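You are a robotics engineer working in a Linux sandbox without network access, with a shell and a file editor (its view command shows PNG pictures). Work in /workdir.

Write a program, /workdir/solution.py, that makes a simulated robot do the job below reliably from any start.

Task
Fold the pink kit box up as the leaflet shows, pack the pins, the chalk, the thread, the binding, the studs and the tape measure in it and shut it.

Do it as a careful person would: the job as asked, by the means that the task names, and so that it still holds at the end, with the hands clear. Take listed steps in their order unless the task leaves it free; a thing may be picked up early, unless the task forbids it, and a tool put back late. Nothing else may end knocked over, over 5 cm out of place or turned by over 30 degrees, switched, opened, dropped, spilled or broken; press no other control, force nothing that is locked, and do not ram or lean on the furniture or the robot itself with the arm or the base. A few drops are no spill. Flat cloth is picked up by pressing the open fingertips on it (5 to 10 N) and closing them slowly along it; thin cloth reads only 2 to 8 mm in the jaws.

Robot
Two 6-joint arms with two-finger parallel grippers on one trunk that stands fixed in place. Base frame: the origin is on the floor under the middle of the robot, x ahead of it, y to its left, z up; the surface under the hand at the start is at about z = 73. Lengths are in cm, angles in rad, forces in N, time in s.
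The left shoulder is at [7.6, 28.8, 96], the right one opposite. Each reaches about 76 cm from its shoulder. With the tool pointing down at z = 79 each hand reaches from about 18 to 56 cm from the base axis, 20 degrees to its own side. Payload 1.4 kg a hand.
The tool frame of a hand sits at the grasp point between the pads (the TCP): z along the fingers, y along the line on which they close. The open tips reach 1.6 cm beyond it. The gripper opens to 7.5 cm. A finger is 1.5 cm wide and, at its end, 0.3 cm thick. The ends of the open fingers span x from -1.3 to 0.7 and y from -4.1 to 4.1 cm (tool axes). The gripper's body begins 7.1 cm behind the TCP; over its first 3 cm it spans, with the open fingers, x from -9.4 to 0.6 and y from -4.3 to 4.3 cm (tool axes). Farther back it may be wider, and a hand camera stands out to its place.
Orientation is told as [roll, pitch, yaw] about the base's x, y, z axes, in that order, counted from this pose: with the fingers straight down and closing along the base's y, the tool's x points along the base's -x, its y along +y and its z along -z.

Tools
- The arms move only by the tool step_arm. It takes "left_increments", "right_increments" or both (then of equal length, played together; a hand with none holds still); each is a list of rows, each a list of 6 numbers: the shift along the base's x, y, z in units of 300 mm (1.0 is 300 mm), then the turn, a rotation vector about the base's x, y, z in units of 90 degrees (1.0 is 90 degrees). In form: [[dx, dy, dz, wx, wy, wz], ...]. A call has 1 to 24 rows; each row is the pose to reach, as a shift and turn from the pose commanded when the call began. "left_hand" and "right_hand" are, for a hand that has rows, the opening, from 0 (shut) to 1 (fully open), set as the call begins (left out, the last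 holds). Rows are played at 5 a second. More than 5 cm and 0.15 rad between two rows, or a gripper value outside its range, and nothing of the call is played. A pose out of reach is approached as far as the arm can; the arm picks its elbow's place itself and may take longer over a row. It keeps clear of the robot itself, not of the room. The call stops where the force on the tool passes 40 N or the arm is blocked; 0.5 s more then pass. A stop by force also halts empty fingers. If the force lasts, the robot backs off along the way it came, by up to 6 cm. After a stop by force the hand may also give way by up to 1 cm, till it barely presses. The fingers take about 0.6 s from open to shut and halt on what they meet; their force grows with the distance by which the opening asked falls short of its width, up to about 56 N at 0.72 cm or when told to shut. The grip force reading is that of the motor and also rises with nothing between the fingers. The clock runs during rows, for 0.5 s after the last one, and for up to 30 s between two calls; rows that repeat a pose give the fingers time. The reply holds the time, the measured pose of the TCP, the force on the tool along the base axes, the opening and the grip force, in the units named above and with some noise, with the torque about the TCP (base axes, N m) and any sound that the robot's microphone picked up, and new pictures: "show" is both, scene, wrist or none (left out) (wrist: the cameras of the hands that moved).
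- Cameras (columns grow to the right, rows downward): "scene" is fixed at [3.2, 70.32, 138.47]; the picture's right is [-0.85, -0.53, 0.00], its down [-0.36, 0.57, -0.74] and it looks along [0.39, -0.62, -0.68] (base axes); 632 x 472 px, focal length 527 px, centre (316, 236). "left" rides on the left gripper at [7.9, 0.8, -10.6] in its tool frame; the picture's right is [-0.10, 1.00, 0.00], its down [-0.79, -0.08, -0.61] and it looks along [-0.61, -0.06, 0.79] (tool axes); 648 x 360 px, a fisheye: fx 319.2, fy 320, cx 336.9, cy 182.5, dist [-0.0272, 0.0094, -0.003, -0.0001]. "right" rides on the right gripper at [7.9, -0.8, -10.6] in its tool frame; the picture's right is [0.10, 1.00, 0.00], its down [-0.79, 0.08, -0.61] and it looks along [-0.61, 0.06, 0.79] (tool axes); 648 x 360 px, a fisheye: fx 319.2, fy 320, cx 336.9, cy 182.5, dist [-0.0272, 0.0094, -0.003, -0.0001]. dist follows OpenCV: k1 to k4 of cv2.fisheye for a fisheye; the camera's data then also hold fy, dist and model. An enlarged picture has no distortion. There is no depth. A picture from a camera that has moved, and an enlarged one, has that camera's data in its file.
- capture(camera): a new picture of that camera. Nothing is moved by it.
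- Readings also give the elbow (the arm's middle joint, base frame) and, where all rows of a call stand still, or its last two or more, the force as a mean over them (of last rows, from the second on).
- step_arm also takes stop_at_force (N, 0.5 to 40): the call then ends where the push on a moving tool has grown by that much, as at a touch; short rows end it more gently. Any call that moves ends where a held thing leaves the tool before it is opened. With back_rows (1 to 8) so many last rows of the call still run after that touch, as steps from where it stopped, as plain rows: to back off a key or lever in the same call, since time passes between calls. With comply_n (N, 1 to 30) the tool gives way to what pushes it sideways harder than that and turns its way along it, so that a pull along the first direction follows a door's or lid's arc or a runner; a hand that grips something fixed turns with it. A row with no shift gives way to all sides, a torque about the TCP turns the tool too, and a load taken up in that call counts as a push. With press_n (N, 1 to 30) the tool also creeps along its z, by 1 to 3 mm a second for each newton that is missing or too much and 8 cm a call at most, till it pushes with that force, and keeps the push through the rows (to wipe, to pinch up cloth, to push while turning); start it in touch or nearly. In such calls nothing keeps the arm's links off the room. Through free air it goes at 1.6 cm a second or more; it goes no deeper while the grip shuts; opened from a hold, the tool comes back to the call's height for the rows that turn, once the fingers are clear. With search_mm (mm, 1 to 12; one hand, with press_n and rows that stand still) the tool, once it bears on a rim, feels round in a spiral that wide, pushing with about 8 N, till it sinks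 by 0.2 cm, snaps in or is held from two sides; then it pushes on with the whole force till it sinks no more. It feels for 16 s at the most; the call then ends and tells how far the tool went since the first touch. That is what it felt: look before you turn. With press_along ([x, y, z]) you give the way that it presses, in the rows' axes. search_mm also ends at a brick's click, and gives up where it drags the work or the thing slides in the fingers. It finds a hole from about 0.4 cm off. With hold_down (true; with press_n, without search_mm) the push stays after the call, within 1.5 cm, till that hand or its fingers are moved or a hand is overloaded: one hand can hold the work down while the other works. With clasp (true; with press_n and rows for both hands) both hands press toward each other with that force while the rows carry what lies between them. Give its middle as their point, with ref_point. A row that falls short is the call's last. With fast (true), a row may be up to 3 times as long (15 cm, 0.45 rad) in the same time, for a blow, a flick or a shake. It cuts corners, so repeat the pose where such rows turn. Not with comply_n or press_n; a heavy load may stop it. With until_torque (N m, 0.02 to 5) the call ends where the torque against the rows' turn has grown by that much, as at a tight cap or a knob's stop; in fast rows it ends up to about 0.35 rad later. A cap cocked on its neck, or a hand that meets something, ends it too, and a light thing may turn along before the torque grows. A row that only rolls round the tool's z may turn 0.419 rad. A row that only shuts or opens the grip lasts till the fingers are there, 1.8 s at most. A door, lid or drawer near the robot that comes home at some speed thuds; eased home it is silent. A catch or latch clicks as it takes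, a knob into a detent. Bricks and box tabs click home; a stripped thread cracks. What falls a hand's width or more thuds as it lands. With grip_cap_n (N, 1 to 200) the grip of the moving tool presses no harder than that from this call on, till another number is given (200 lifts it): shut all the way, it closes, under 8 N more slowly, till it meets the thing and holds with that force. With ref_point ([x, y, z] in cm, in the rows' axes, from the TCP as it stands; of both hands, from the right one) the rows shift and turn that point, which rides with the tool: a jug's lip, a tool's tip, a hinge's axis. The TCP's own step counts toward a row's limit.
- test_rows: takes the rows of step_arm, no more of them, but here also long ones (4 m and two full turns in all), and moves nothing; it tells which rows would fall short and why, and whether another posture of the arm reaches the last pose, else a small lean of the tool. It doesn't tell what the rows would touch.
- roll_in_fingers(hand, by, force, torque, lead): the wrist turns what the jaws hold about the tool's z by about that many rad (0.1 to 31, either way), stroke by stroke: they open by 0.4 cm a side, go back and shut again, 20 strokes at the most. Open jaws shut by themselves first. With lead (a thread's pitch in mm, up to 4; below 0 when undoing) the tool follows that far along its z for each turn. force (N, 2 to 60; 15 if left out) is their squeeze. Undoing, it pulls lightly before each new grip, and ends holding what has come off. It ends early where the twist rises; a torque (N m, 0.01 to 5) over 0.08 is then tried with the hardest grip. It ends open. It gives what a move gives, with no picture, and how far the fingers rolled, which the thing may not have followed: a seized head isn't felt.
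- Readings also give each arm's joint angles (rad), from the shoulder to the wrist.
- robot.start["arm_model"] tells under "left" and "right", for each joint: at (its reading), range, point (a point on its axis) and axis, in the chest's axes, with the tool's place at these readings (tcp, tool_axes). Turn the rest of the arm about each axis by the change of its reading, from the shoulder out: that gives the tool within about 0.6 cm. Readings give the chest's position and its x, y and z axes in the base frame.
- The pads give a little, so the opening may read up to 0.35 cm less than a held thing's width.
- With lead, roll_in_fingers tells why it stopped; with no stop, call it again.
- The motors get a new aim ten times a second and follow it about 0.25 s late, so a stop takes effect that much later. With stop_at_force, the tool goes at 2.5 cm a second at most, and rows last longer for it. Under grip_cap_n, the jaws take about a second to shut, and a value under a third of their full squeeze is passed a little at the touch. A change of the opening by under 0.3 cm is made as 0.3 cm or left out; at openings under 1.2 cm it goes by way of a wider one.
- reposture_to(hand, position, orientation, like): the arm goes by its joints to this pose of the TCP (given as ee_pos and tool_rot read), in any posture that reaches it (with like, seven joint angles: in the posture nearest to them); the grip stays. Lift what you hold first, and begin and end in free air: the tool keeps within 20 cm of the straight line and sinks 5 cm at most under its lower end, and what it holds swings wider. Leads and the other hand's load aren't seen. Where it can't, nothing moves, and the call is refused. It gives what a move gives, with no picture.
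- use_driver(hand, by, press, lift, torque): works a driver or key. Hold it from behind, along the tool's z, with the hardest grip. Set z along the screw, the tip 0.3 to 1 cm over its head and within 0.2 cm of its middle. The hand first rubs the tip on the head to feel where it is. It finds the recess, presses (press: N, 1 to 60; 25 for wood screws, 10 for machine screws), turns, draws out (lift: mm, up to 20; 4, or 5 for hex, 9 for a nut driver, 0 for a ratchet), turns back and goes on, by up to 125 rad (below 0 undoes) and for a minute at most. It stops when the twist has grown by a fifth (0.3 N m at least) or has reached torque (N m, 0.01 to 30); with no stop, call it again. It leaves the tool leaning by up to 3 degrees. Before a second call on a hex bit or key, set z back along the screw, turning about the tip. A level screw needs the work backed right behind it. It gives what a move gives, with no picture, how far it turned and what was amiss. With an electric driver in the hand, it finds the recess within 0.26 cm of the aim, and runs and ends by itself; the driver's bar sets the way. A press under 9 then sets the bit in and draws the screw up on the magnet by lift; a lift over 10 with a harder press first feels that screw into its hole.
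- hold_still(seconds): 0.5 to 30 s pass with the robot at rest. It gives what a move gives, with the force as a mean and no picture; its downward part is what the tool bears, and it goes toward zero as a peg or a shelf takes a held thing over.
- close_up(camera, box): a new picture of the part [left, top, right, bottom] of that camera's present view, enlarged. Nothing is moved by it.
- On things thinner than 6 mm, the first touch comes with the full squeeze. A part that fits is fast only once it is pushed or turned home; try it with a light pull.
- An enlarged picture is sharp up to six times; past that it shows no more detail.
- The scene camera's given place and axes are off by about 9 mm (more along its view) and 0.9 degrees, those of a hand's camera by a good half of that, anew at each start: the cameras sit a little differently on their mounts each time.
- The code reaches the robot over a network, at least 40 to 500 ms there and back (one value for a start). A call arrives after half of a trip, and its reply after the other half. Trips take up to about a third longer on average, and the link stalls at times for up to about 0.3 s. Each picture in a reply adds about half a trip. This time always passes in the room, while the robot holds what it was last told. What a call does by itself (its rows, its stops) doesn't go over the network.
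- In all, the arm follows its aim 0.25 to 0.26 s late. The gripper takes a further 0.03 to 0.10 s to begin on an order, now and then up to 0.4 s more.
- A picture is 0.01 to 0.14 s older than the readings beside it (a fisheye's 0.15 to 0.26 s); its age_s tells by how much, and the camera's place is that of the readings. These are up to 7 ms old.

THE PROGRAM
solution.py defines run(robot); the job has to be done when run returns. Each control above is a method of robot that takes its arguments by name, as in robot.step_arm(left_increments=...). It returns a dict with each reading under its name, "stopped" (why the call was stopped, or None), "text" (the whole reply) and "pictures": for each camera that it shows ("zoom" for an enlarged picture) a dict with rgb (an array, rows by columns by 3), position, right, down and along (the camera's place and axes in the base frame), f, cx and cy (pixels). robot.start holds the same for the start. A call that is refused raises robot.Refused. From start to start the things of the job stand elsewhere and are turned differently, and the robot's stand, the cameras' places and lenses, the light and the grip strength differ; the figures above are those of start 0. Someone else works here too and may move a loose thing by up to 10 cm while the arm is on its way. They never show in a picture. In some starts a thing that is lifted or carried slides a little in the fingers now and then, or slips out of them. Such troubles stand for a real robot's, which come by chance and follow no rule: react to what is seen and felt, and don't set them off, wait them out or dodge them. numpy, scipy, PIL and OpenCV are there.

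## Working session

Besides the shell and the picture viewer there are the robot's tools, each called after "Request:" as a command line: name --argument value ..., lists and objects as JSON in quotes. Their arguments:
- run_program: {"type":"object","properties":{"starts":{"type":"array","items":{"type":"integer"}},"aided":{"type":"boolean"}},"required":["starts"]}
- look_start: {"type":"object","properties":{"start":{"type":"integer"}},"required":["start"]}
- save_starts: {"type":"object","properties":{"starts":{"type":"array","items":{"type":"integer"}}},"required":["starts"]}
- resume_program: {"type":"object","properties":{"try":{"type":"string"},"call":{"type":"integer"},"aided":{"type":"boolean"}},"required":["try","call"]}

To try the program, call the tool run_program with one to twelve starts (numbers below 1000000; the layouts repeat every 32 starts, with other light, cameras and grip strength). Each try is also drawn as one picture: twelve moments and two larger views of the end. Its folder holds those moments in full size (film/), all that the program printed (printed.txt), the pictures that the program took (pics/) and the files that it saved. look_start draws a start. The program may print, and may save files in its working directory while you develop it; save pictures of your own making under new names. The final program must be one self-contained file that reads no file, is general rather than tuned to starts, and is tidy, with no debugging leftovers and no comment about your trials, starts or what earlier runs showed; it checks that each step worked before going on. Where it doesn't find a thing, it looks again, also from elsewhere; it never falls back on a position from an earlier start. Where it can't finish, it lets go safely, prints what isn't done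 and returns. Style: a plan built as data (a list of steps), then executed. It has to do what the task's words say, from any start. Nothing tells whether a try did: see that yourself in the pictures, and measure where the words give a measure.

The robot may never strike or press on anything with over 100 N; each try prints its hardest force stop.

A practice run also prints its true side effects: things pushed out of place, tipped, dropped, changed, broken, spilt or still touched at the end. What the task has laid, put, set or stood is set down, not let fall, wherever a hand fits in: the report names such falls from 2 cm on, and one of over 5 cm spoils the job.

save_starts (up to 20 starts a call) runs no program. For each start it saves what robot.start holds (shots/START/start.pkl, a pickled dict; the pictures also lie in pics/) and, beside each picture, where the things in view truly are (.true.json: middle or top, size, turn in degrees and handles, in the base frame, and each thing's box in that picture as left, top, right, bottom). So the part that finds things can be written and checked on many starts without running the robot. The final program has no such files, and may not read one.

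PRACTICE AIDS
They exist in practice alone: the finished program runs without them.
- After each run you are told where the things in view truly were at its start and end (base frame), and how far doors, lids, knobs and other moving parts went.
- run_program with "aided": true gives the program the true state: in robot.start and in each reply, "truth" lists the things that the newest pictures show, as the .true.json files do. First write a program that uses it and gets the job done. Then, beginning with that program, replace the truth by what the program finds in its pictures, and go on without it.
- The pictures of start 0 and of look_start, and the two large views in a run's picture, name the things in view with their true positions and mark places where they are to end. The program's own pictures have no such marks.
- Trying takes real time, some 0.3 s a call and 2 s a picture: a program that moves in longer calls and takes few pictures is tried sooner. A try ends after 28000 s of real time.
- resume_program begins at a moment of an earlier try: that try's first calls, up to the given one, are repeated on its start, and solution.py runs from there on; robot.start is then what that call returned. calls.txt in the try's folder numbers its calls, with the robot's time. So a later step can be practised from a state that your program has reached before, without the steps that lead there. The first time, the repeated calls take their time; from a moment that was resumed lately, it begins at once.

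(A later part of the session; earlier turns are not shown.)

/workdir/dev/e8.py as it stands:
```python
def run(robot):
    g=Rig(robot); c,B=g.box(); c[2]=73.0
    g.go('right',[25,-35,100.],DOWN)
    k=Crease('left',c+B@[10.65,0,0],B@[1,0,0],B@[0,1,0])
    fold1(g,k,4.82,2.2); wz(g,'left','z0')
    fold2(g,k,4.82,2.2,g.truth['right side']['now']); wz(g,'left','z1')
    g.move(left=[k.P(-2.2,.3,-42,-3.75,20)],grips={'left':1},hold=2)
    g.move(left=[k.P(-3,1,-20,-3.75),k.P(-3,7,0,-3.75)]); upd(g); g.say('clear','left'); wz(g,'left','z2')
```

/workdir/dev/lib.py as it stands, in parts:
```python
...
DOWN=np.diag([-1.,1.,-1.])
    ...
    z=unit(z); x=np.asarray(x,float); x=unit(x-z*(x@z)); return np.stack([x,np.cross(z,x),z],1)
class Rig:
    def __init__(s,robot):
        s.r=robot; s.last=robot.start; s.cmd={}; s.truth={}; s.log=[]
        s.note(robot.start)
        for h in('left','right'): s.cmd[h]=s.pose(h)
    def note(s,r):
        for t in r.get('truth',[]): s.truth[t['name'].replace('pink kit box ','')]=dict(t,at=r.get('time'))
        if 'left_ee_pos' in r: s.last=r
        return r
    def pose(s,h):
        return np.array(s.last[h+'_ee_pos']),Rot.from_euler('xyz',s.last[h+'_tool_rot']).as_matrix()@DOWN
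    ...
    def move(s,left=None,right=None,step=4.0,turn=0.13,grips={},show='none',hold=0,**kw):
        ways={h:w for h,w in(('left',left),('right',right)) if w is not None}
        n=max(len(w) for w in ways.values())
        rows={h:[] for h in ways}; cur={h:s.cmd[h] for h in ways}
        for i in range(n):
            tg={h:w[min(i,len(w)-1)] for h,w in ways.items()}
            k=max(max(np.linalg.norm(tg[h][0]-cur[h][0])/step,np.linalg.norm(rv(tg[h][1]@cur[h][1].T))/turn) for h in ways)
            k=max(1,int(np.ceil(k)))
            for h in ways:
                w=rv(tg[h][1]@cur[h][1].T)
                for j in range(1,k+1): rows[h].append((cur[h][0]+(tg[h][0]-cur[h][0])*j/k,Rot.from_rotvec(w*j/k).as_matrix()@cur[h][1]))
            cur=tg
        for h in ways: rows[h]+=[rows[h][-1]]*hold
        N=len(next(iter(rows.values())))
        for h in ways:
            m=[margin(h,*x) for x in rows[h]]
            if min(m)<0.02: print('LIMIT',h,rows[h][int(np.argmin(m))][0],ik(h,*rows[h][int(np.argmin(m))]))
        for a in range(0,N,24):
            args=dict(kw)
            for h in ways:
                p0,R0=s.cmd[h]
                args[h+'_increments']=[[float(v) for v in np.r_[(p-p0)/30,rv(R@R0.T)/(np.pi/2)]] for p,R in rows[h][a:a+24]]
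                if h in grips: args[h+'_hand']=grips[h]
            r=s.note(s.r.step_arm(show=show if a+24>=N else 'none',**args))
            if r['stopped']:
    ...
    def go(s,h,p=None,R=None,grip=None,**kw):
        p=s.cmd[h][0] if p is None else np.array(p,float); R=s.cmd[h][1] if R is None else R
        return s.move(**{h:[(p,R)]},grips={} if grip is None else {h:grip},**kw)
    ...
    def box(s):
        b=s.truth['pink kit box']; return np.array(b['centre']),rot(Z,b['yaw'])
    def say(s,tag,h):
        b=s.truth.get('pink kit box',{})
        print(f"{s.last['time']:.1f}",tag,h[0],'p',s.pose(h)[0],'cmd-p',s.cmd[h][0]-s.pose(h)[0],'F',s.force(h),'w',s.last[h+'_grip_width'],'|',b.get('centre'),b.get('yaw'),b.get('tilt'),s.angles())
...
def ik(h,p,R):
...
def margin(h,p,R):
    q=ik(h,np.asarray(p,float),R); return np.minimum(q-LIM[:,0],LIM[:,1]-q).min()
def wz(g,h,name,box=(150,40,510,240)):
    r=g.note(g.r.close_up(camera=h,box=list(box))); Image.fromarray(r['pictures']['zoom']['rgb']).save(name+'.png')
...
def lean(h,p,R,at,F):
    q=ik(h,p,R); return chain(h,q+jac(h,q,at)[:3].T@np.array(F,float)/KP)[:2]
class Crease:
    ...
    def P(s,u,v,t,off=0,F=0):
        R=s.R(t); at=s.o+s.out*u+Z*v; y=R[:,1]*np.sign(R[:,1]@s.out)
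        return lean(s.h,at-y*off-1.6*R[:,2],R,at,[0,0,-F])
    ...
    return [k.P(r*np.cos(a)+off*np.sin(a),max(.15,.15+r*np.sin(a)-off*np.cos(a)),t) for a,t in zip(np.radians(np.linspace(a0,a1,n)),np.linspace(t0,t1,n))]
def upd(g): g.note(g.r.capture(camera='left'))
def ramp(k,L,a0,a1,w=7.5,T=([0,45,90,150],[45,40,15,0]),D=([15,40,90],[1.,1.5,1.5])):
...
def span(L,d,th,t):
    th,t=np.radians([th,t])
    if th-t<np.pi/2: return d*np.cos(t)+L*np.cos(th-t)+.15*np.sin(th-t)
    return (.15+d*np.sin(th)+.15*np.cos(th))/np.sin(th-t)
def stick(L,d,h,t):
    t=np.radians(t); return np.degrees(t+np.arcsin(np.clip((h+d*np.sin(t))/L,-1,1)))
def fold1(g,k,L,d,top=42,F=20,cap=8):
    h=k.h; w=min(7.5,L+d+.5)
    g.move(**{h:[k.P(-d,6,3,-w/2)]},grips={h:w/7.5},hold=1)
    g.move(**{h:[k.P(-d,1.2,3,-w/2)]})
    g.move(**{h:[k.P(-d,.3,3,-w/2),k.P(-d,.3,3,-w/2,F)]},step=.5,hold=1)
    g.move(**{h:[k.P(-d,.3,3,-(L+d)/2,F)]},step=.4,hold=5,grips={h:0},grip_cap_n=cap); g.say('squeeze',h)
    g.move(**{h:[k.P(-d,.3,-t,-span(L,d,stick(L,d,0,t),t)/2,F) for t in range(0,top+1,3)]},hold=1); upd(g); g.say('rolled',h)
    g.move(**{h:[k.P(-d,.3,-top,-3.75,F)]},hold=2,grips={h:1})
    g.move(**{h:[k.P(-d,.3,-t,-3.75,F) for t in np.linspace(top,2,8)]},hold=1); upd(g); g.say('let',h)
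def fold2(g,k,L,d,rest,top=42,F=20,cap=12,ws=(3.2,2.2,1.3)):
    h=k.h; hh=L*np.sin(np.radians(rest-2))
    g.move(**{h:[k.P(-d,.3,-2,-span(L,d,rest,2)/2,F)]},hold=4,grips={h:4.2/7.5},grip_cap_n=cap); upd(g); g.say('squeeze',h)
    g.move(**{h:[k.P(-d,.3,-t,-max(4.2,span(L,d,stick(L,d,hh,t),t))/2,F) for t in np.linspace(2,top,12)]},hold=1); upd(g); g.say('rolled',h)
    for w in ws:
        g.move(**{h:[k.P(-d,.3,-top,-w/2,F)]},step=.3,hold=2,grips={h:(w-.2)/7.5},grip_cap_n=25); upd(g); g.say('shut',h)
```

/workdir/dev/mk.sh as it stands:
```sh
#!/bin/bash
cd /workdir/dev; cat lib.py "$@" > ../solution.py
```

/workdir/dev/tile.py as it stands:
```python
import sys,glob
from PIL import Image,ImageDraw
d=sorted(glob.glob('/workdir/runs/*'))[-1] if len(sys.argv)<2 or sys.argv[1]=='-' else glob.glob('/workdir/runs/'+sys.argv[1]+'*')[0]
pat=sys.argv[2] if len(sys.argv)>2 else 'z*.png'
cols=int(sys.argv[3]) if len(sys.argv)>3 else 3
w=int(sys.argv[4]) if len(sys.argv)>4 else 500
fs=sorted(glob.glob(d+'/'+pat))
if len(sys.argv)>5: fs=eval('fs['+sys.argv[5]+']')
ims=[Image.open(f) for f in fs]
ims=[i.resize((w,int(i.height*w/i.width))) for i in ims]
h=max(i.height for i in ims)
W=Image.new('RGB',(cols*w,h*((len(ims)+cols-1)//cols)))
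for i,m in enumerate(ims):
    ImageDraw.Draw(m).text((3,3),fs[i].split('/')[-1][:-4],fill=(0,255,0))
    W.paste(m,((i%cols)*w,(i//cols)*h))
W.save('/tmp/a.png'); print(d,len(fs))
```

Request:
run_program --starts '[28]' --aided true

```text
start 28: the program ran to its end; ended at 31 s after 27 calls; force stops 0; side effects: none; picture: runs/016_start28/film.png
truly, at the start (base frame, cm): pink kit box middle [32.7, 8.0, 73.1], turned -87.0 degrees; pins middle [40.3, -15.1, 74.8], turned -32.0 degrees; pink kit box inside top [32.9, 8.1, 73.3], turned -87.0 degrees; chalk middle [42.8, -28.0, 74.7], turned -42.0 degrees; thread middle [29.7, -29.7, 74.8], turned -28.0 degrees; binding middle [37.5, -35.3, 74.8], turned -39.0 degrees; studs middle [48.1, -20.7, 74.8], turned -36.0 degrees; tape measure middle [35.2, -22.5, 74.8], turned -36.0 degrees; pink kit box front wall middle [22.2, 7.4, 73.1], turned to -0.0 degrees (shut 90.0, open 0.0); pink kit box right front ear middle [22.8, -5.6, 73.1], turned to -0.0 degrees (shut 90.0, open 0.0); small work board middle [38.9, -25.2, 73.4], turned -36.0 degrees; pink kit box right side middle [33.5, -5.0, 73.1], turned to 0.0 degrees (shut 90.0, open 0.0); pink kit box wall top middle [19.4, 7.3, 73.1], turned to -0.0 degrees (shut 90.0, open 0.0); pink kit box inner wall middle [16.7, 7.1, 73.1], turned to -0.0 degrees (shut 90.0, open 0.0); pink kit box back wall middle [43.3, 8.7, 73.1], turned to -0.0 degrees (shut 90.0, open 0.0); pink kit box right back ear middle [44.0, -4.4, 73.1], turned to 0.0 degrees (shut 90.0, open 0.0)
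truly, at the end (base frame, cm): pink kit box middle [32.1, 9.5, 73.1], turned -87.0 degrees; pins middle [40.3, -15.1, 74.8], turned -32.0 degrees; pink kit box inside top [32.3, 9.5, 73.3], turned -87.0 degrees; chalk middle [42.8, -28.0, 74.7], turned -42.0 degrees; thread middle [29.7, -29.7, 74.8], turned -28.0 degrees; binding middle [37.5, -35.3, 74.8], turned -39.0 degrees; studs middle [48.1, -20.7, 74.8], turned -36.0 degrees; tape measure middle [35.2, -22.5, 74.8], turned -36.0 degrees; pink kit box right side middle [32.7, -3.6, 73.2], turned to 0.1 degrees (shut 90.0, open 0.0); pink kit box right front ear middle [21.9, -4.0, 73.2], turned to 0.3 degrees (shut 90.0, open 0.0); pink kit box right back ear middle [43.2, -3.1, 73.2], turned to 0.4 degrees (shut 90.0, open 0.0); pink kit box front wall middle [21.5, 9.0, 73.2], turned to 0.1 degrees (shut 90.0, open 0.0); pink kit box back wall middle [42.7, 9.9, 73.2], turned to 0.0 degrees (shut 90.0, open 0.0); pink kit box wall top middle [18.8, 8.9, 73.2], turned to -0.0 degrees (shut 90.0, open 0.0); pink kit box inner wall middle [16.1, 8.8, 73.2], turned to -0.0 degrees (shut 90.0, open 0.0); pink kit box right lid wing middle [53.5, -1.6, 73.2], turned to 0.0 degrees (shut 90.0, open 0.0)
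truly, parts that move: pink kit box front wall turns from 90 (shut) to 0 (open) degrees: -0 at the start, -0 to 0.2 on the way, 0.1 at the end; pink kit box right front ear turns from 90 (shut) to 0 (open) degrees: -0 at the start, -0 to 0.4 on the way, 0.3 at the end; pink kit box right side turns from 90 (shut) to 0 (open) degrees: 0 at the start, -0.2 to 11 on the way, 0.1 at the end; pink kit box wall top turns from 90 (shut) to 0 (open) degrees: -0 at the start, -0 to -0 on the way, -0 at the end; pink kit box inner wall turns from 90 (shut) to 0 (open) degrees: -0 at the start, -0 to -0 on the way, -0 at the end; pink kit box back wall turns from 90 (shut) to 0 (open) degrees: -0 at the start, -0 to 0.1 on the way, 0 at the end; pink kit box right back ear turns from 90 (shut) to 0 (open) degrees: 0 at the start, 0 to 0.4 on the way, 0.4 at the end; pink kit box left front ear turns from 90 (shut) to 0 (open) degrees: -0 at the start, -0 to -0 on the way, -0 at the end
.6  -2.1 ]
LIMIT left [29.94 -2.81 69.57] [ 0.99  0.95  1.62  0.72  1.47 -2.1 ]
LIMIT left [29.88 -2.45 69.61] [ 0.99  0.95  1.63  0.71  1.48 -2.1 ]
14.0 squeeze l p [32.91 -5.36 75.2 ] cmd-p [-3.03  2.91 -5.59] F [-1.27  2.27 21.36] w 5.5 | [32.7, 8.0, 73.1] -87.0 0 
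LIMIT left [26.95  4.51 70.05] [ 0.84  0.67  2.24  0.21  1.28 -2.15]
['left hand out of reach, approached as far as the arm can: row 3 (row 3: joint 6 at its end (1 is at the shoulder); short by 1.0 cm and 0.035 rad)']
15.6 rolled l p [32.75 -4.49 75.34] cmd-p [-6.93 11.28 -6.53] F [ 0.4 -1.1 20. ] w 3.87 | [32.7, 8.0, 73.1] -87.0 0 
LIMIT left [25.94  6.23 69.17] [ 0.76  0.66  2.44 -0.1   1.15 -2.12]
LIMIT left [27.25  3.61 70.29] [ 0.86  0.68  2.19  0.25  1.3  -2.14]
['left hand out of reach, approached as far as the arm can: row 3 (row 3: joint 6 at its end (1 is at the shoulder); short by 0.5 cm and 0.035 rad)']
18.1 let l p [32.64 -6.31 75.2 ] cmd-p [-3.16  4.67 -5.21] F [-0.2  0.1 12.6] w 7.45 | [32.7, 8.0, 73.1] -87.0 0 
LIMIT left [29.42 -1.28 70.  ] [ 0.97  0.88  1.75  0.63  1.45 -2.12]
20.2 squeeze l p [32.6  -5.69 75.18] cmd-p [-3.18  4.41 -5.18] F [ 1.27 -1.65 12.7 ] w 5.66 | [32.7, 7.8, 73.1] -86.0 0 
LIMIT left [26.91  4.58 70.03] [ 0.84  0.66  2.25  0.2   1.28 -2.15]
['left hand out of reach, approached as far as the arm can: row 5 (row 5: joint 6 at its end (1 is at the shoulder); short by 1.0 cm and 0.035 rad)']
22.6 rolled l p [32.53 -5.15 75.65] cmd-p [-6.71 11.92 -6.83] F [ 2.7 -4.  10.1] w 5.48 | [32.4, 8.0, 73.1] -85.0 0 rs=11
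LIMIT left [25.52  8.17 67.91] [ 0.72  0.69  2.48 -0.15  1.15 -2.16]
24.9 shut l p [32.26 -4.22 75.4 ] cmd-p [-6.74 12.39 -7.49] F [-0.14 -2.93 16.87] w 2.98 | [32.3, 8.1, 73.1] -86.0 0 
LIMIT left [25.42  8.6  67.62] [ 0.72  0.7   2.49 -0.16  1.16 -2.17]
26.4 shut l p [32.16 -3.72 75.22] cmd-p [-6.74 12.32 -7.6 ] F [ 0.06 -2.82 17.58] w 2.01 | [32.3, 8.0, 73.1] -86.0 0 
LIMIT left [25.34  8.99 67.36] [ 0.71  0.71  2.5  -0.17  1.16 -2.18]
28.0 shut l p [32.08 -3.26 75.11] cmd-p [-6.74 12.25 -7.75] F [-0.06 -2.52 20.18] w 1.05 | [32.3, 8.0, 73.1] -86.0 0 
LIMIT left [25.94  6.23 69.17] [ 0.76  0.66  2.44 -0.1   1.15 -2.12]
LIMIT left [33.26 -2.61 76.79] [ 0.88  0.57  2.07  0.21  1.36 -2.18]
['left hand out of reach, approached as far as the arm can: row 2 (row 2: joint 6 at its end (1 is at the shoulder); short by 1.2 cm and 0.035 rad)']
30.8 clear l p [31.61 -4.4  75.41] cmd-p [1.69 1.02 6.19] F [-3.5  4.6  1.3] w 7.49 | [32.1, 9.5, 73.1] -87.0 0
```

```bash
cd /workdir/dev; cat >> lib.py <<'EOF'
def crease(h,o,out,ts=(0,-42)):
    ks=[Crease(h,o,out,s*np.cross(Z,out)) for s in(1,-1)]
    m=[min(margin(h,*k.P(-2,.3,t,-2,F)) for t in ts for F in(0,20)) for k in ks]
    print('margins',np.array(m)); return ks[int(np.argmax(m))]
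EOF
sed -i "s/k=Crease('left',c+B@\[10.65,0,0\],B@\[1,0,0\],B@\[0,1,0\])/k=crease('left',c+B@[10.65,0,0],B@[1,0,0])/" e8.py; ./mk.sh e8.py
```

```text
(no output)
```

Request:
run_program --starts '[28]' --aided true

```text
start 28: the program ran to its end; ended at 34 s after 26 calls; force stops 0; side effects: none; picture: runs/017_start28/film.png
truly, at the start (base frame, cm): pink kit box middle [32.7, 8.0, 73.1], turned -87.0 degrees; pins middle [40.3, -15.1, 74.8], turned -32.0 degrees; pink kit box inside top [32.9, 8.1, 73.3], turned -87.0 degrees; chalk middle [42.8, -28.0, 74.7], turned -42.0 degrees; thread middle [29.7, -29.7, 74.8], turned -28.0 degrees; binding middle [37.5, -35.3, 74.8], turned -39.0 degrees; studs middle [48.1, -20.7, 74.8], turned -36.0 degrees; tape measure middle [35.2, -22.5, 74.8], turned -36.0 degrees; pink kit box front wall middle [22.2, 7.4, 73.1], turned to -0.0 degrees (shut 90.0, open 0.0); pink kit box right front ear middle [22.8, -5.6, 73.1], turned to -0.0 degrees (shut 90.0, open 0.0); small work board middle [38.9, -25.2, 73.4], turned -36.0 degrees; pink kit box right side middle [33.5, -5.0, 73.1], turned to 0.0 degrees (shut 90.0, open 0.0); pink kit box wall top middle [19.4, 7.3, 73.1], turned to -0.0 degrees (shut 90.0, open 0.0); pink kit box inner wall middle [16.7, 7.1, 73.1], turned to -0.0 degrees (shut 90.0, open 0.0); pink kit box back wall middle [43.3, 8.7, 73.1], turned to -0.0 degrees (shut 90.0, open 0.0); pink kit box right back ear middle [44.0, -4.4, 73.1], turned to 0.0 degrees (shut 90.0, open 0.0)
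truly, at the end (base frame, cm): pink kit box middle [32.8, 8.1, 73.1], turned -87.0 degrees; pins middle [40.3, -15.1, 74.8], turned -32.0 degrees; pink kit box inside top [33.0, 8.1, 73.3], turned -87.0 degrees; chalk middle [42.8, -28.0, 74.7], turned -42.0 degrees; thread middle [29.7, -29.7, 74.8], turned -28.0 degrees; binding middle [37.5, -35.3, 74.8], turned -39.0 degrees; studs middle [48.1, -20.7, 74.8], turned -36.0 degrees; tape measure middle [35.2, -22.5, 74.8], turned -36.0 degrees; pink kit box right side middle [33.6, -4.9, 73.2], turned to 0.6 degrees (shut 90.0, open 0.0); pink kit box right back ear middle [44.1, -4.3, 73.2], turned to 0.1 degrees (shut 90.0, open 0.0); pink kit box right front ear middle [22.9, -5.6, 73.2], turned to 0.1 degrees (shut 90.0, open 0.0); pink kit box back wall middle [43.4, 8.7, 73.1], turned to -0.0 degrees (shut 90.0, open 0.0); pink kit box front wall middle [22.3, 7.5, 73.2], turned to 0.2 degrees (shut 90.0, open 0.0); pink kit box wall top middle [19.5, 7.3, 73.2], turned to -0.0 degrees (shut 90.0, open 0.0); pink kit box inner wall middle [16.9, 7.1, 73.2], turned to -0.0 degrees (shut 90.0, open 0.0); pink kit box right lid wing middle [54.5, -2.7, 73.2], turned to 0.0 degrees (shut 90.0, open 0.0)
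truly, parts that move: pink kit box front wall turns from 90 (shut) to 0 (open) degrees: -0 at the start, -0 to 0.2 on the way, 0.2 at the end; pink kit box right front ear turns from 90 (shut) to 0 (open) degrees: -0 at the start, -0 to 0.1 on the way, 0.1 at the end; pink kit box right side turns from 90 (shut) to 0 (open) degrees: 0 at the start, 0 to 0.6 on the way, 0.6 at the end; pink kit box wall top turns from 90 (shut) to 0 (open) degrees: -0 at the start, -0 to -0 on the way, -0 at the end; pink kit box inner wall turns from 90 (shut) to 0 (open) degrees: -0 at the start, -0 to -0 on the way, -0 at the end; pink kit box back wall turns from 90 (shut) to 0 (open) degrees: -0 at the start, -0 to 0.1 on the way, -0 at the end; pink kit box right back ear turns from 90 (shut) to 0 (open) degrees: 0 at the start, 0 to 0.1 on the way, 0.1 at the end; pink kit box left front ear turns from 90 (shut) to 0 (open) degrees: -0 at the start, -0 to -0 on the way, -0 at the end
margins [-0.15  0.73]
9.2 squeeze l p [33.33 -4.53 74.67] cmd-p [-0.32  1.1  -5.22] F [ 2.01 -3.03 19.36] w 7.4 | [32.7, 8.0, 73.1] -87.0 0 
13.5 rolled l p [32.87 -0.42 74.86] cmd-p [-3.32  4.31 -4.86] F [ 2.2 -1.1 13.2] w 1.36 | [32.8, 7.8, 73.2] -86.0 0 
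17.3 let l p [33.33 -4.8  75.02] cmd-p [-0.71  2.06 -5.1 ] F [-1.9  1.8 19.1] w 7.45 | [32.8, 7.7, 73.1] -86.0 0 
20.0 squeeze l p [33.35 -3.55 74.78] cmd-p [-0.79  1.16 -4.85] F [ 0.61  0.19 18.84] w 4.41 | [32.8, 7.5, 73.1] -86.0 0 
23.4 rolled l p [33.06 -1.41 75.68] cmd-p [-3.51  5.28 -5.67] F [ 0.4 -2.6 15.1] w 3.99 | [32.8, 7.5, 73.1] -86.0 0 
25.8 shut l p [32.93 -0.8  75.14] cmd-p [-3.56  6.03 -6.11] F [ 0.05 -3.82 17.21] w 2.83 | [32.8, 7.5, 73.1] -86.0 0 
27.9 shut l p [32.88 -0.45 74.8 ] cmd-p [-3.56  6.11 -6.08] F [ 0.25 -3.71 17.41] w 1.9 | [32.8, 7.5, 73.1] -86.0 0 
30.0 shut l p [32.92 -0.13 74.49] cmd-p [-3.64  6.18 -6.06] F [ 0.45 -3.75 16.99] w 0.96 | [32.9, 7.5, 73.1] -86.0 0 
33.6 clear l p [33.18 -3.09 81.68] cmd-p [ 0.12 -0.29 -0.08] F [-4.3  5.3 -0.4] w 7.5 | [32.8, 8.1, 73.1] -87.0 0 rs=1
```

```bash
cd /workdir/dev; python3 - <<'EOF'
s=open('lib.py').read()
a=s.index('def fold1'); b=s.index('def fold2')
s=s[:a]+'''def mid(k,u,w,t,F,share=.5,v=.3):
    R=k.R(t); y=R[:,1]*np.sign(R[:,1]@k.out); tip=k.o+k.out*u+Z*v
    return lean(k.h,tip+y*w/2-1.6*R[:,2],R,tip+y*w*share,[0,0,-F])
def fold1(g,k,L,d,top=42,F=22,cap=10):
    h=k.h; w=min(7.5,L+d+.9); u=L+.55-w
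    g.move(**{h:[mid(k,u,w,2.5,0,v=6)]},grips={h:w/7.5},hold=1)
    g.move(**{h:[mid(k,u,w,2.5,0,v=1.2)]})
    g.move(**{h:[mid(k,u,w,2.5,0),mid(k,u,w,2.5,8)]},step=.5,hold=1); g.say('land',h)
    g.move(**{h:[mid(k,-d,L+d,2.5,8)]},hold=3,grips={h:(L+d-.1)/7.5},grip_cap_n=20); upd(g); g.say('seat',h)
    g.move(**{h:[mid(k,-d,L+d,2.5,F,.3)]},step=.6,hold=1)
    g.move(**{h:[mid(k,-d,L+d,2.5,F,.3)]},hold=3,grips={h:(L+d-2.2)/7.5},grip_cap_n=cap); g.say('squeeze',h)
    g.move(**{h:[k.P(-d,.3,-t,-span(L,d,stick(L,d,0,t),t)/2,F) for t in range(0,top+1,3)]},hold=1); upd(g); g.say('rolled',h)
    g.move(**{h:[k.P(-d,.3,-top,-3.75,F)]},hold=2,grips={h:1})
    g.move(**{h:[k.P(-d,.3,-t,-3.75,F) for t in np.linspace(top,2,8)]},hold=1); upd(g); g.say('let',h)
'''+s[b:]
open('lib.py','w').write(s)
EOF
sed -i 's/2\.2/1.8/g' e8.py; ./mk.sh e8.py
```

```text
(no output)
```

Request:
run_program --starts '[28]' --aided true

```text
start 28: the program ran to its end; ended at 38 s after 29 calls; force stops 0; side effects: none; picture: runs/018_start28/film.png
truly, at the start (base frame, cm): pink kit box middle [32.7, 8.0, 73.1], turned -87.0 degrees; pins middle [40.3, -15.1, 74.8], turned -32.0 degrees; pink kit box inside top [32.9, 8.1, 73.3], turned -87.0 degrees; chalk middle [42.8, -28.0, 74.7], turned -42.0 degrees; thread middle [29.7, -29.7, 74.8], turned -28.0 degrees; binding middle [37.5, -35.3, 74.8], turned -39.0 degrees; studs middle [48.1, -20.7, 74.8], turned -36.0 degrees; tape measure middle [35.2, -22.5, 74.8], turned -36.0 degrees; pink kit box front wall middle [22.2, 7.4, 73.1], turned to -0.0 degrees (shut 90.0, open 0.0); pink kit box right front ear middle [22.8, -5.6, 73.1], turned to -0.0 degrees (shut 90.0, open 0.0); small work board middle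 [38.9, -25.2, 73.4], turned -36.0 degrees; pink kit box right side middle [33.5, -5.0, 73.1], turned to 0.0 degrees (shut 90.0, open 0.0); pink kit box wall top middle [19.4, 7.3, 73.1], turned to -0.0 degrees (shut 90.0, open 0.0); pink kit box inner wall middle [16.7, 7.1, 73.1], turned to -0.0 degrees (shut 90.0, open 0.0); pink kit box back wall middle [43.3, 8.7, 73.1], turned to -0.0 degrees (shut 90.0, open 0.0); pink kit box right back ear middle [44.0, -4.4, 73.1], turned to 0.0 degrees (shut 90.0, open 0.0)
truly, at the end (base frame, cm): pink kit box middle [33.0, 10.7, 73.2], turned -89.0 degrees; pins middle [40.3, -15.1, 74.8], turned -32.0 degrees; pink kit box inside top [33.2, 10.7, 73.3], turned -89.0 degrees; chalk middle [42.8, -28.0, 74.7], turned -42.0 degrees; thread middle [29.7, -29.7, 74.8], turned -28.0 degrees; binding middle [37.5, -35.3, 74.8], turned -39.0 degrees; studs middle [48.1, -20.7, 74.8], turned -36.0 degrees; tape measure middle [35.2, -22.5, 74.8], turned -36.0 degrees; pink kit box right side middle [33.3, -2.0, 74.5], turned to 34.0 degrees (shut 90.0, open 0.0); pink kit box right back ear middle [43.8, -1.7, 74.5], turned to 0.0 degrees (shut 90.0, open 0.0); pink kit box right front ear middle [22.5, -2.2, 74.5], turned to -0.0 degrees (shut 90.0, open 0.0); pink kit box back wall middle [43.6, 10.9, 73.2], turned to -0.0 degrees (shut 90.0, open 0.0); pink kit box front wall middle [22.4, 10.5, 73.2], turned to 0.4 degrees (shut 90.0, open 0.0); pink kit box wall top middle [19.7, 10.4, 73.2], turned to -0.0 degrees (shut 90.0, open 0.0); pink kit box right lid wing middle [54.2, -0.9, 73.2], turned to 0.0 degrees (shut 90.0, open 0.0); pink kit box inner wall middle [17.0, 10.4, 73.2], turned to -0.0 degrees (shut 90.0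, open 0.0)
truly, parts that move: pink kit box front wall turns from 90 (shut) to 0 (open) degrees: -0 at the start, -0 to 0.7 on the way, 0.4 at the end; pink kit box right front ear turns from 90 (shut) to 0 (open) degrees: -0 at the start, -0 to -0 on the way, -0 at the end; pink kit box right side turns from 90 (shut) to 0 (open) degrees: 0 at the start, 0 to 65 on the way, 34 at the end; pink kit box wall top turns from 90 (shut) to 0 (open) degrees: -0 at the start, -0 to -0 on the way, -0 at the end; pink kit box inner wall turns from 90 (shut) to 0 (open) degrees: -0 at the start, -0 to -0 on the way, -0 at the end; pink kit box back wall turns from 90 (shut) to 0 (open) degrees: -0 at the start, -0 to 0.3 on the way, -0 at the end; pink kit box right back ear turns from 90 (shut) to 0 (open) degrees: 0 at the start, 0 to 0 on the way, 0 at the end; pink kit box left front ear turns from 90 (shut) to 0 (open) degrees: -0 at the start, -0 to -0 on the way, -0 at the end
margins [-0.15  0.73]
6.2 land l p [33.32 -4.51 74.8 ] cmd-p [-0.31  1.12 -2.32] F [ 0.  -0.7  7.4] w 7.49 | [32.7, 8.0, 73.1] -87.0 0 
7.7 seat l p [33.4  -4.64 74.86] cmd-p [-0.4   1.36 -2.35] F [-0.81 -0.73  8.06] w 6.55 | [32.8, 8.3, 73.1] -87.0 0 rs=1
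16.2 squeeze l p [33.34 -4.68 74.6 ] cmd-p [-0.86  2.5  -5.81] F [-1.48 -0.42 20.84] w 6.41 | [32.8, 8.3, 73.1] -87.0 0 
20.1 rolled l p [32.84 -2.19 75.75] cmd-p [-3.76  6.5  -6.46] F [-0.1 -2.1 18.7] w 4.57 | [32.8, 8.5, 73.1] -87.0 0 rs=21
23.8 let l p [33.41 -5.52 75.09] cmd-p [-0.87  2.58 -5.76] F [-1.3  0.8 19.7] w 7.44 | [32.8, 8.5, 73.1] -87.0 0 rs=21
26.0 squeeze l p [33.46 -4.68 74.98] cmd-p [-0.95  2.35 -5.11] F [ 0.98 -2.1  18.78] w 5.45 | [32.8, 8.4, 73.1] -87.0 0 rs=21
29.3 rolled l p [32.92 -2.2  75.78] cmd-p [-3.44  6.16 -6.14] F [ 0.8 -4.2 15.2] w 4.31 | [32.9, 9.5, 73.1] -88.0 0 rs=56
31.3 shut l p [32.94 -2.08 76.08] cmd-p [-3.59  6.99 -7.13] F [-1.22 -5.65 18.13] w 3.53 | [32.9, 9.5, 73.1] -88.0 0 rs=61
32.9 shut l p [32.93 -1.96 76.26] cmd-p [-3.63  7.3  -7.62] F [-1.19 -5.45 20.86] w 3.16 | [32.9, 9.5, 73.1] -88.0 0 rs=65
34.4 shut l p [32.93 -1.93 76.25] cmd-p [-3.68  7.66 -7.9 ] F [-1.83 -5.45 22.51] w 3.09 | [32.9, 9.5, 73.1] -88.0 0 rs=65
37.9 clear l p [33.33 -3.16 81.63] cmd-p [-0.03 -0.22 -0.03] F [-5.8  4.9  0.5] w 7.49 | [33.0, 10.7, 73.2] -89.0 0 rs=34
```

```bash
cd /workdir/dev; cat > t1.py <<'EOF'
from lib import *
import glob
d=sorted(glob.glob('/workdir/runs/*'))[-1]
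log=pickle.load(open(d+'/log.pkl','rb'))
for cmd,r in log:
    h='left'
    p=np.array(r[h+'_ee_pos']);R=Rot.from_euler('xyz',r[h+'_tool_rot']).as_matrix()@DOWN; w=r[h+'_grip_width']
    tip=p+1.6*R[:,2]; y=R[:,1]*np.sign(-R[1,1])
    print(r['time'],'in',tip-y*w/2,'out',tip+y*w/2,'tilt',np.degrees(np.arcsin(y[2])).round(1),'cmd',np.degrees(np.arcsin(abs(cmd[h][1][2,1]))).round(1),r[h+'_grasp_force'],r[h+'_moment'])
EOF
python3 t1.py; python3 tile.py - 'z*.png' 3 500
```

```text
1.2 in [27.39  4.74 92.75] out [27.36 -2.76 92.77] tilt 0.2 cmd 0.2 0.1 [0.02, 0.0, 0.03]
3.0 in [32.9  -0.56 78.95] out [33.25 -8.05 78.65] tilt -2.3 cmd 2.5 0.0 [-0.01, 0.04, -0.04]
4.0 in [33.13 -0.91 74.42] out [33.51 -8.4  74.16] tilt -2.0 cmd 2.5 0.0 [0.07, 0.08, 0.01]
6.2 in [33.13 -0.72 73.33] out [33.52 -8.19 73.07] tilt -2.0 cmd 4.7 0.1 [0.07, 0.0, -0.03]
7.7 in [33.23 -1.33 73.35] out [33.59 -7.86 73.17] tilt -1.6 cmd 4.7 3.2 [0.21, 0.08, -0.01]
10.0 in [33.18 -1.31 73.12] out [33.54 -7.85 72.91] tilt -1.8 cmd 6.7 3.1 [0.71, 0.0, -0.02]
16.2 in [33.17 -1.43 73.11] out [33.52 -7.82 72.89] tilt -2.0 cmd 6.7 13.4 [0.67, 0.0, -0.02]
20.1 in [32.84 -1.5  73.05] out [32.97 -4.96 76.03] tilt 40.8 cmd 23.1 0.1 [0.15, 0.05, -0.01]
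21.4 in [32.93 -1.57 73.14] out [33.09 -6.94 78.12] tilt 42.8 cmd 23.6 0.0 [0.06, 0.05, -0.08]
23.8 in [33.17 -1.98 73.13] out [33.63 -9.37 73.86] tilt 5.6 cmd 1.0 0.1 [0.63, 0.12, -0.01]
26.0 in [33.31 -2.08 73.19] out [33.64 -7.51 73.58] tilt 4.2 cmd 1.4 9.6 [0.62, 0.09, 0.15]
29.3 in [32.92 -1.65 73.15] out [33.05 -4.87 76.01] tilt 41.6 cmd 24.7 9.9 [0.17, 0.12, -0.06]
31.3 in [32.94 -1.91 73.7 ] out [33.04 -4.46 76.14] tilt 43.6 cmd 24.1 18.9 [0.17, 0.11, 0.0]
32.9 in [32.93 -1.97 74.01] out [33.   -4.21 76.24] tilt 44.9 cmd 23.8 20.7 [0.25, 0.06, 0.28]
34.4 in [32.92 -1.97 74.03] out [33.   -4.15 76.21] tilt 45.1 cmd 23.5 21.9 [0.24, 0.1, 0.16]
36.1 in [32.98 -1.05 73.15] out [33.19 -6.35 78.24] tilt 43.8 cmd 25.3 0.1 [0.07, 0.05, -0.11]
37.9 in [33.15  0.57 80.  ] out [33.51 -6.91 80.06] tilt 0.4 cmd 0.0 0.0 [-0.06, -0.01, -0.02]
/workdir/runs/018_start28 3
```

View /tmp/a.png

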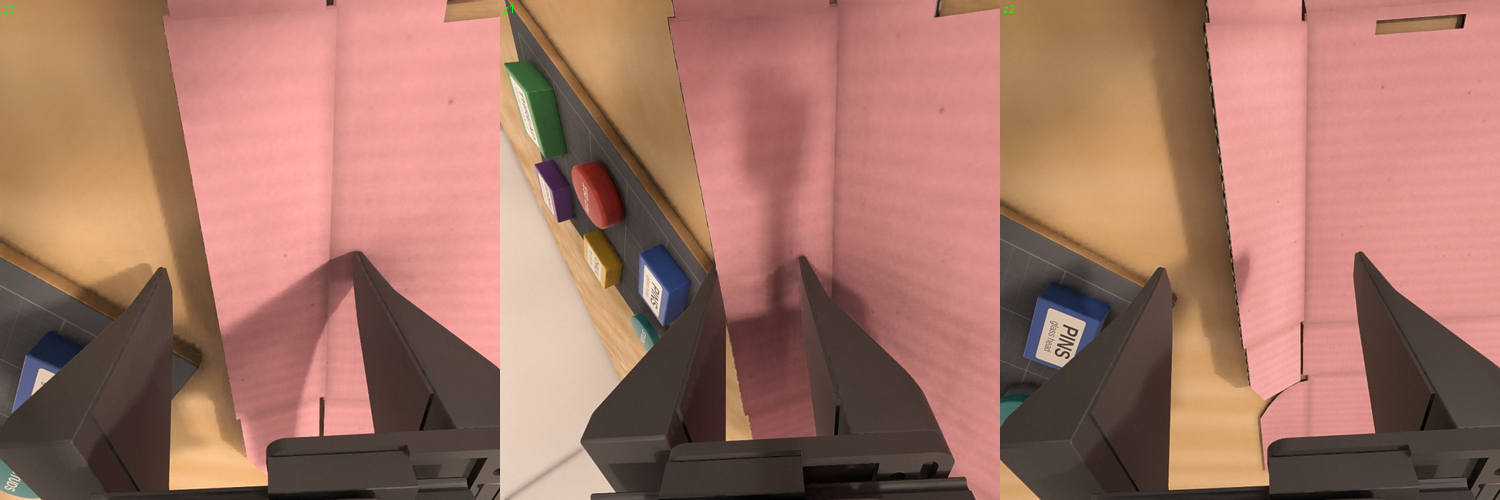

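```bash
cd /workdir/dev
python3 - <<'EOF'
s=open('lib.py').read()
s+='''
def prelift(g,k,L,d=.7,top=42,F=20,cap=9):
    h=k.h; w=min(7.5,L+d+1.2); u=L+.8-w
    g.move(**{h:[mid(k,u,w,2.5,0,v=7)]},grips={h:w/7.5})
    g.move(**{h:[mid(k,u,w,2.5,0,v=1.2)]})
    g.move(**{h:[mid(k,u,w,2.5,0),mid(k,u,w,2.5,8)]},step=.5,hold=1)
    g.move(**{h:[mid(k,-d,L+d,2.5,8)]},hold=3,grips={h:(L+d-.1)/7.5},grip_cap_n=20)
    g.move(**{h:[mid(k,-d,L+d,2.5,F,.3)]},step=.6,hold=1)
    g.move(**{h:[mid(k,-d,L+d,2.5,F,.3)]},hold=3,grips={h:(L-1)/7.5},grip_cap_n=cap); g.say('squeeze',h)
    g.move(**{h:[k.P(-d,.3,-t,-span(L,d,stick(L,d,0,t),t)/2,F) for t in range(0,top+1,3)]},hold=1); upd(g); g.say('rolled',h)
    g.move(**{h:[k.P(-d,.3,-top,-(L+1.5)/2,F*.7)]},hold=2,grips={h:(L+1.5)/7.5})
    g.move(**{h:[k.P(-d,.3,-top,-(L+1.5)/2,0),k.P(-d,2,-top,-(L+1.5)/2,0),k.P(2,6,0)]},step=2); upd(g); g.say('let',h)
def face(g,k,L,to,t0=45,r=2.2,w=3.5,F=6,back=90):
    h=k.h
    def Q(t,F=0,r=r):
        a=np.radians(90-t); R=k.R(t); o=k.o+.15*Z
        return lean(h,o-(r+1.6)*R[:,2],R,o,[0,0,-F])
    g.move(**{h:[k.P(L+1.8,4,t0,w/2)]},grips={h:w/7.5})
    g.move(**{h:[k.P(L+1.8,1.2,t0,w/2)]})
    g.move(**{h:[k.P(L+1.4,.5,t0,w/2),k.P(L-1.2,.5,t0,w/2)]},step=.6,hold=1); upd(g); g.say('under',h)
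    g.move(**{h:[Q(t0)]},grips={h:0},grip_cap_n=40,hold=6); upd(g); g.say('grip',h)
    for a in np.atleast_1d(to):
        g.move(**{h:[Q(t,F) for t in np.linspace(t0,90-a,int(abs(t0-90+a)/6)+2)]},hold=1); upd(g); g.say('over',h); t0=90-a
        print('   tilt',np.degrees(np.arcsin(g.pose(h)[1][:,2]@k.out)))
    g.move(**{h:[Q(t,F) for t in np.linspace(t0,90-back,6)]},hold=1)
    g.move(**{h:[Q(90-back)]},grips={h:.5},hold=2)
    g.move(**{h:[Q(90-back,r=L+2)]}); upd(g); g.say('clear',h)
def hinge(g,h,xy,out,ts=(45,0,-45)):
    c,B=g.box(); c[2]=73.0
    return crease(h,c+B@[*xy,0],B@[*out,0],ts)
def renew(g,k,xy,out):
    c,B=g.box(); c[2]=73.0
    o=B@[*out,0]; x=np.cross(Z,o); return Crease(k.h,c+B@[*xy,0],o,x*np.sign(x@k.cam))
'''
open('lib.py','w').write(s)
EOF
cat > e9.py <<'EOF'
def run(robot):
    g=Rig(robot)
    g.go('right',[25,-38,100.],DOWN)
    for s,to in((1,133),(-1,138)):
        k=hinge(g,'left',(10.65*s,0),(s,0))
        prelift(g,k,4.82)
        k=renew(g,k,(10.65*s,0),(s,0))
        face(g,k,4.82,to); wz(g,'left','z%d'%s)
        g.go('left',g.cmd['left'][0]+5*Z)
EOF
./mk.sh e9.py
```

```text
(no output)
```

Request:
run_program --starts '[28]' --aided true

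```text
start 28: the program ran to its end; ended at 94 s after 56 calls; force stops 1, the hardest at 48 N; side effects: none; picture: runs/019_start28/film.png
truly, at the start (base frame, cm): pink kit box middle [32.7, 8.0, 73.1], turned -87.0 degrees; pins middle [40.3, -15.1, 74.8], turned -32.0 degrees; pink kit box inside top [32.9, 8.1, 73.3], turned -87.0 degrees; chalk middle [42.8, -28.0, 74.7], turned -42.0 degrees; thread middle [29.7, -29.7, 74.8], turned -28.0 degrees; binding middle [37.5, -35.3, 74.8], turned -39.0 degrees; studs middle [48.1, -20.7, 74.8], turned -36.0 degrees; tape measure middle [35.2, -22.5, 74.8], turned -36.0 degrees; pink kit box front wall middle [22.2, 7.4, 73.1], turned to -0.0 degrees (shut 90.0, open 0.0); pink kit box right front ear middle [22.8, -5.6, 73.1], turned to -0.0 degrees (shut 90.0, open 0.0); small work board middle [38.9, -25.2, 73.4], turned -36.0 degrees; pink kit box right side middle [33.5, -5.0, 73.1], turned to 0.0 degrees (shut 90.0, open 0.0); pink kit box wall top middle [19.4, 7.3, 73.1], turned to -0.0 degrees (shut 90.0, open 0.0); pink kit box inner wall middle [16.7, 7.1, 73.1], turned to -0.0 degrees (shut 90.0, open 0.0); pink kit box back wall middle [43.3, 8.7, 73.1], turned to -0.0 degrees (shut 90.0, open 0.0); pink kit box right back ear middle [44.0, -4.4, 73.1], turned to 0.0 degrees (shut 90.0, open 0.0)
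truly, at the end (base frame, cm): pink kit box middle [34.3, 9.1, 73.2], turned -90.0 degrees; pins middle [40.7, -15.1, 74.8], turned -33.0 degrees; pink kit box inside top [34.5, 9.1, 73.3], turned -90.0 degrees; chalk middle [43.0, -28.0, 74.7], turned -43.0 degrees; thread middle [29.9, -29.5, 74.8], turned -29.0 degrees; binding middle [37.6, -35.3, 74.8], turned -40.0 degrees; studs middle [48.3, -20.8, 74.8], turned -37.0 degrees; tape measure middle [35.4, -22.4, 74.8], turned -37.0 degrees; pink kit box left side middle [34.2, 22.1, 73.5], turned to 7.1 degrees (shut 90.0, open 0.0); pink kit box left back ear middle [44.7, 22.2, 73.5], turned to 0.3 degrees (shut 90.0, open 0.0); pink kit box left front ear middle [23.5, 22.0, 73.5], turned to 0.3 degrees (shut 90.0, open 0.0); pink kit box back wall middle [44.9, 9.2, 73.2], turned to -0.0 degrees (shut 90.0, open 0.0); pink kit box left lid wing middle [55.2, 21.3, 73.2], turned to 0.1 degrees (shut 90.0, open 0.0); pink kit box front wall middle [23.7, 9.0, 73.2], turned to 0.0 degrees (shut 90.0, open 0.0); pink kit box wall top middle [21.0, 9.0, 73.2], turned to 0.0 degrees (shut 90.0, open 0.0); pink kit box inner wall middle [18.3, 9.0, 73.2], turned to -0.0 degrees (shut 90.0, open 0.0)
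truly, parts that move: pink kit box front wall turns from 90 (shut) to 0 (open) degrees: -0 at the start, -0 to 0.2 on the way, 0 at the end; pink kit box right front ear turns from 90 (shut) to 0 (open) degrees: -0 at the start, -0 to -0 on the way, -0 at the end; pink kit box right side turns from 90 (shut) to 0 (open) degrees: 0 at the start, 0 to 7.4 on the way, 6.4 at the end; pink kit box wall top turns from 90 (shut) to 0 (open) degrees: -0 at the start, -0 to -0 on the way, 0 at the end; pink kit box inner wall turns from 90 (shut) to 0 (open) degrees: -0 at the start, -0 to -0 on the way, -0 at the end; pink kit box back wall turns from 90 (shut) to 0 (open) degrees: -0 at the start, -0 to 0.1 on the way, -0 at the end; pink kit box right back ear turns from 90 (shut) to 0 (open) degrees: 0 at the start, 0 to 0 on the way, 0 at the end; pink kit box left front ear turns from 90 (shut) to 0 (open) degrees: -0 at the start, -0 to 0.3 on the way, 0.3 at the end
 from this posture; short by 0.4 cm and 0.052 rad)"]
["left hand out of reach, approached as far as the arm can: row 1 (row 1: the arm can't take that pose from this posture; short by 0.5 cm and 0.052 rad)"]
39.3 under l p [ 28.3  -21.97  81.43] cmd-p [-32.05  10.55  14.22] F [0.1 0.2 1.6] w 3.55 | [32.8, 8.2, 73.1] -87.0 0 rs=7
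LIMIT left [ 8.57 11.16 68.83] [ 1.51  2.29 -3.61  3.3   1.4  -1.54]
["left hand out of reach, approached as far as the arm can: row 7 (row 7: the arm can't take that pose from this posture; short by 1.2 cm and 0.07 rad)"]
41.5 grip l p [ 31.88 -15.97  74.77] cmd-p [-21.77  29.95  -9.3 ] F [-3.4 -2.2  8.3] w 0.0 | [32.8, 8.2, 73.1] -87.0 0 rs=7
LIMIT left [ 9.55 14.77 64.74] [ 1.39  2.3  -3.55  3.54  1.36 -1.72]
["left hand out of reach, approached as far as the arm can: row 1 (row 1: the arm can't take that pose from this posture; short by 1.1 cm and 0.087 rad)"]
["left hand out of reach, approached as far as the arm can: row 3 (row 3: the arm can't take that pose from this posture; short by 3.1 cm and 0.122 rad)"]
STOP stopped in row 5 (left hand): the force on the tool passed its limit at 48 N (the readings are from after the stop); the commanded pose is now the measured one
45.3 over l p [ 33.52 -14.48  75.65] cmd-p [0. 0. 0.] F [-1.6  1.7  5.2] w 0.0 | [32.8, 8.2, 73.1] -87.0 0 rs=7
   tilt -6.133398903038863
51.9 clear l p [32.91 -2.09 80.27] cmd-p [ 0.45 -0.35  1.3 ] F [ 4.6 -3.7 -0.8] w 3.7 | [34.1, 16.7, 73.1] -95.0 0 rs=6
margins [ 0.68 -1.08]
67.7 squeeze l p [35.11 29.98 74.49] cmd-p [-0.58 -0.02 -2.29] F [ 1.17  0.57 21.97] w 5.01 | [34.1, 17.1, 73.1] -95.0 0 rs=6
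72.0 rolled l p [35.16 27.45 75.72] cmd-p [ 0.24 -2.86 -4.31] F [-2.2  0.4 20.9] w 3.76 | [34.1, 16.9, 73.1] -95.0 0 rs=6 ls=9
75.8 let l p [34.91 29.23 79.45] cmd-p [0.29 0.07 1.15] F [ 2.2 -1.1 -2.4] w 6.36 | [34.1, 16.9, 73.1] -95.0 0 rs=6 ls=9
80.9 under l p [35.43 31.69 75.13] cmd-p [-0.1  -0.68  0.74] F [1.2 3.9 1.1] w 3.55 | [34.1, 16.9, 73.1] -95.0 0 rs=6 ls=9
83.1 grip l p [34.73 30.16 74.95] cmd-p [0.53 0.03 0.89] F [ 1.5   1.34 -0.62] w 0.26 | [33.9, 14.0, 73.1] -92.0 0 rs=6 ls=16
STOP stopped in row 5 (left hand): the held thing left the tool; the commanded pose is now the measured one
85.2 over l p [34.86 29.74 74.41] cmd-p [0. 0. 0.] F [-0.7 -0.2  0.3] w 0.0 | [34.2, 12.3, 73.2] -91.0 0 rs=6 ls=8
   tilt -20.49422461051028
92.4 clear l p [35.07 27.41 81.3 ] cmd-p [-0.04  0.1   0.27] F [-0.5  0.1 -2.5] w 3.8 | [34.3, 9.1, 73.2] -90.0 0 rs=6 ls=7
```

```bash
cd /workdir/dev; python3 - <<'EOF'
s=open('lib.py').read()
s=s.replace("if min(m)<0.02: print('LIMIT',h,rows[h][int(np.argmin(m))][0],ik(h,*rows[h][int(np.argmin(m))]))","if min(m)<0.0: print('LIMIT',h,rows[h][int(np.argmin(m))][0],ik(h,*rows[h][int(np.argmin(m))])); raise Quit")
s=s.replace("class Rig:","class Quit(Exception): pass\ndef run(robot):\n    try: main(Rig(robot))\n    except Quit: print('QUIT')\nclass Rig:")
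a=s.index('def prelift'); b=s.index('def face(')
s=s[:a]+'''def prelift(g,k,L,name,d=1.0,top=40,F=26,cap=14,strokes=2):
    h=k.h; w=min(7.5,L+d+1.2); u=L+.8-w
    g.move(**{h:[mid(k,u,w,2.5,0,v=8)]},grips={h:w/7.5})
    g.move(**{h:[mid(k,u,w,2.5,0,v=1.2)]})
    g.move(**{h:[mid(k,u,w,2.5,0),mid(k,u,w,2.5,8)]},step=.5,hold=1)
    g.move(**{h:[mid(k,-d,L+d,2.5,8)]},hold=3,grips={h:(L+d-.1)/7.5},grip_cap_n=20)
    g.move(**{h:[mid(k,-d,L+d,2.5,F,.3)]},step=.8); rest=0
    for i in range(strokes):
        hh=L*np.sin(np.radians(rest)); w=span(L,d,rest,0)
        g.move(**{h:[mid(k,-d,w,2.5,F,.3 if i==0 else .1)]},hold=3,grips={h:(L-1.5)/7.5},grip_cap_n=cap); g.say('squeeze',h)
        g.move(**{h:[k.P(-d,.3,-t,-span(L,d,stick(L,d,hh,t),t)/2,F) for t in np.linspace(0,top,8)]},hold=1); upd(g); g.say('rolled',h)
        g.move(**{h:[k.P(-d,.3,-top,-3.5,F*.7)]},hold=1,grips={h:7/7.5})
        if i<strokes-1:
            g.move(**{h:[k.P(-d,.3,-t,-3.5,F*.7) for t in np.linspace(top,0,7)]}); upd(g); g.say('back',h); rest=g.truth[name]['now']
    g.move(**{h:[k.P(-d,.3,-top,-3.5,0),k.P(-d-1.5,2,-top,-3.5,0),k.P(0,7,0)]},step=2); upd(g); g.say('let',h)
'''+s[b:]
open('lib.py','w').write(s)
EOF
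cat > e9.py <<'EOF'
def main(g):
    g.go('left',[30,35,100.],DOWN)
    for h,s,to in(('right',1,133),('left',-1,138)):
        k=hinge(g,h,(10.65*s,0),(s,0))
        prelift(g,k,4.82,h+' side')
        k=renew(g,k,(10.65*s,0),(s,0))
        face(g,k,4.82,to); wz(g,h,'z%d'%s)
        g.go(h,g.cmd[h][0]+5*Z); g.go(h,[30,-35*s,100.],DOWN)
EOF
sed -i "s/def upd(g): g.note(g.r.capture(camera='left'))/def upd(g): g.note(g.r.capture(camera=g.eye))/; s/s.r=robot;/s.r=robot; s.eye='left';/; s/        n=max(len(w) for w in ways.values())/        n=max(len(w) for w in ways.values()); s.eye=list(ways)[0]/" lib.py
./mk.sh e9.py
```

```text
(no output)
```

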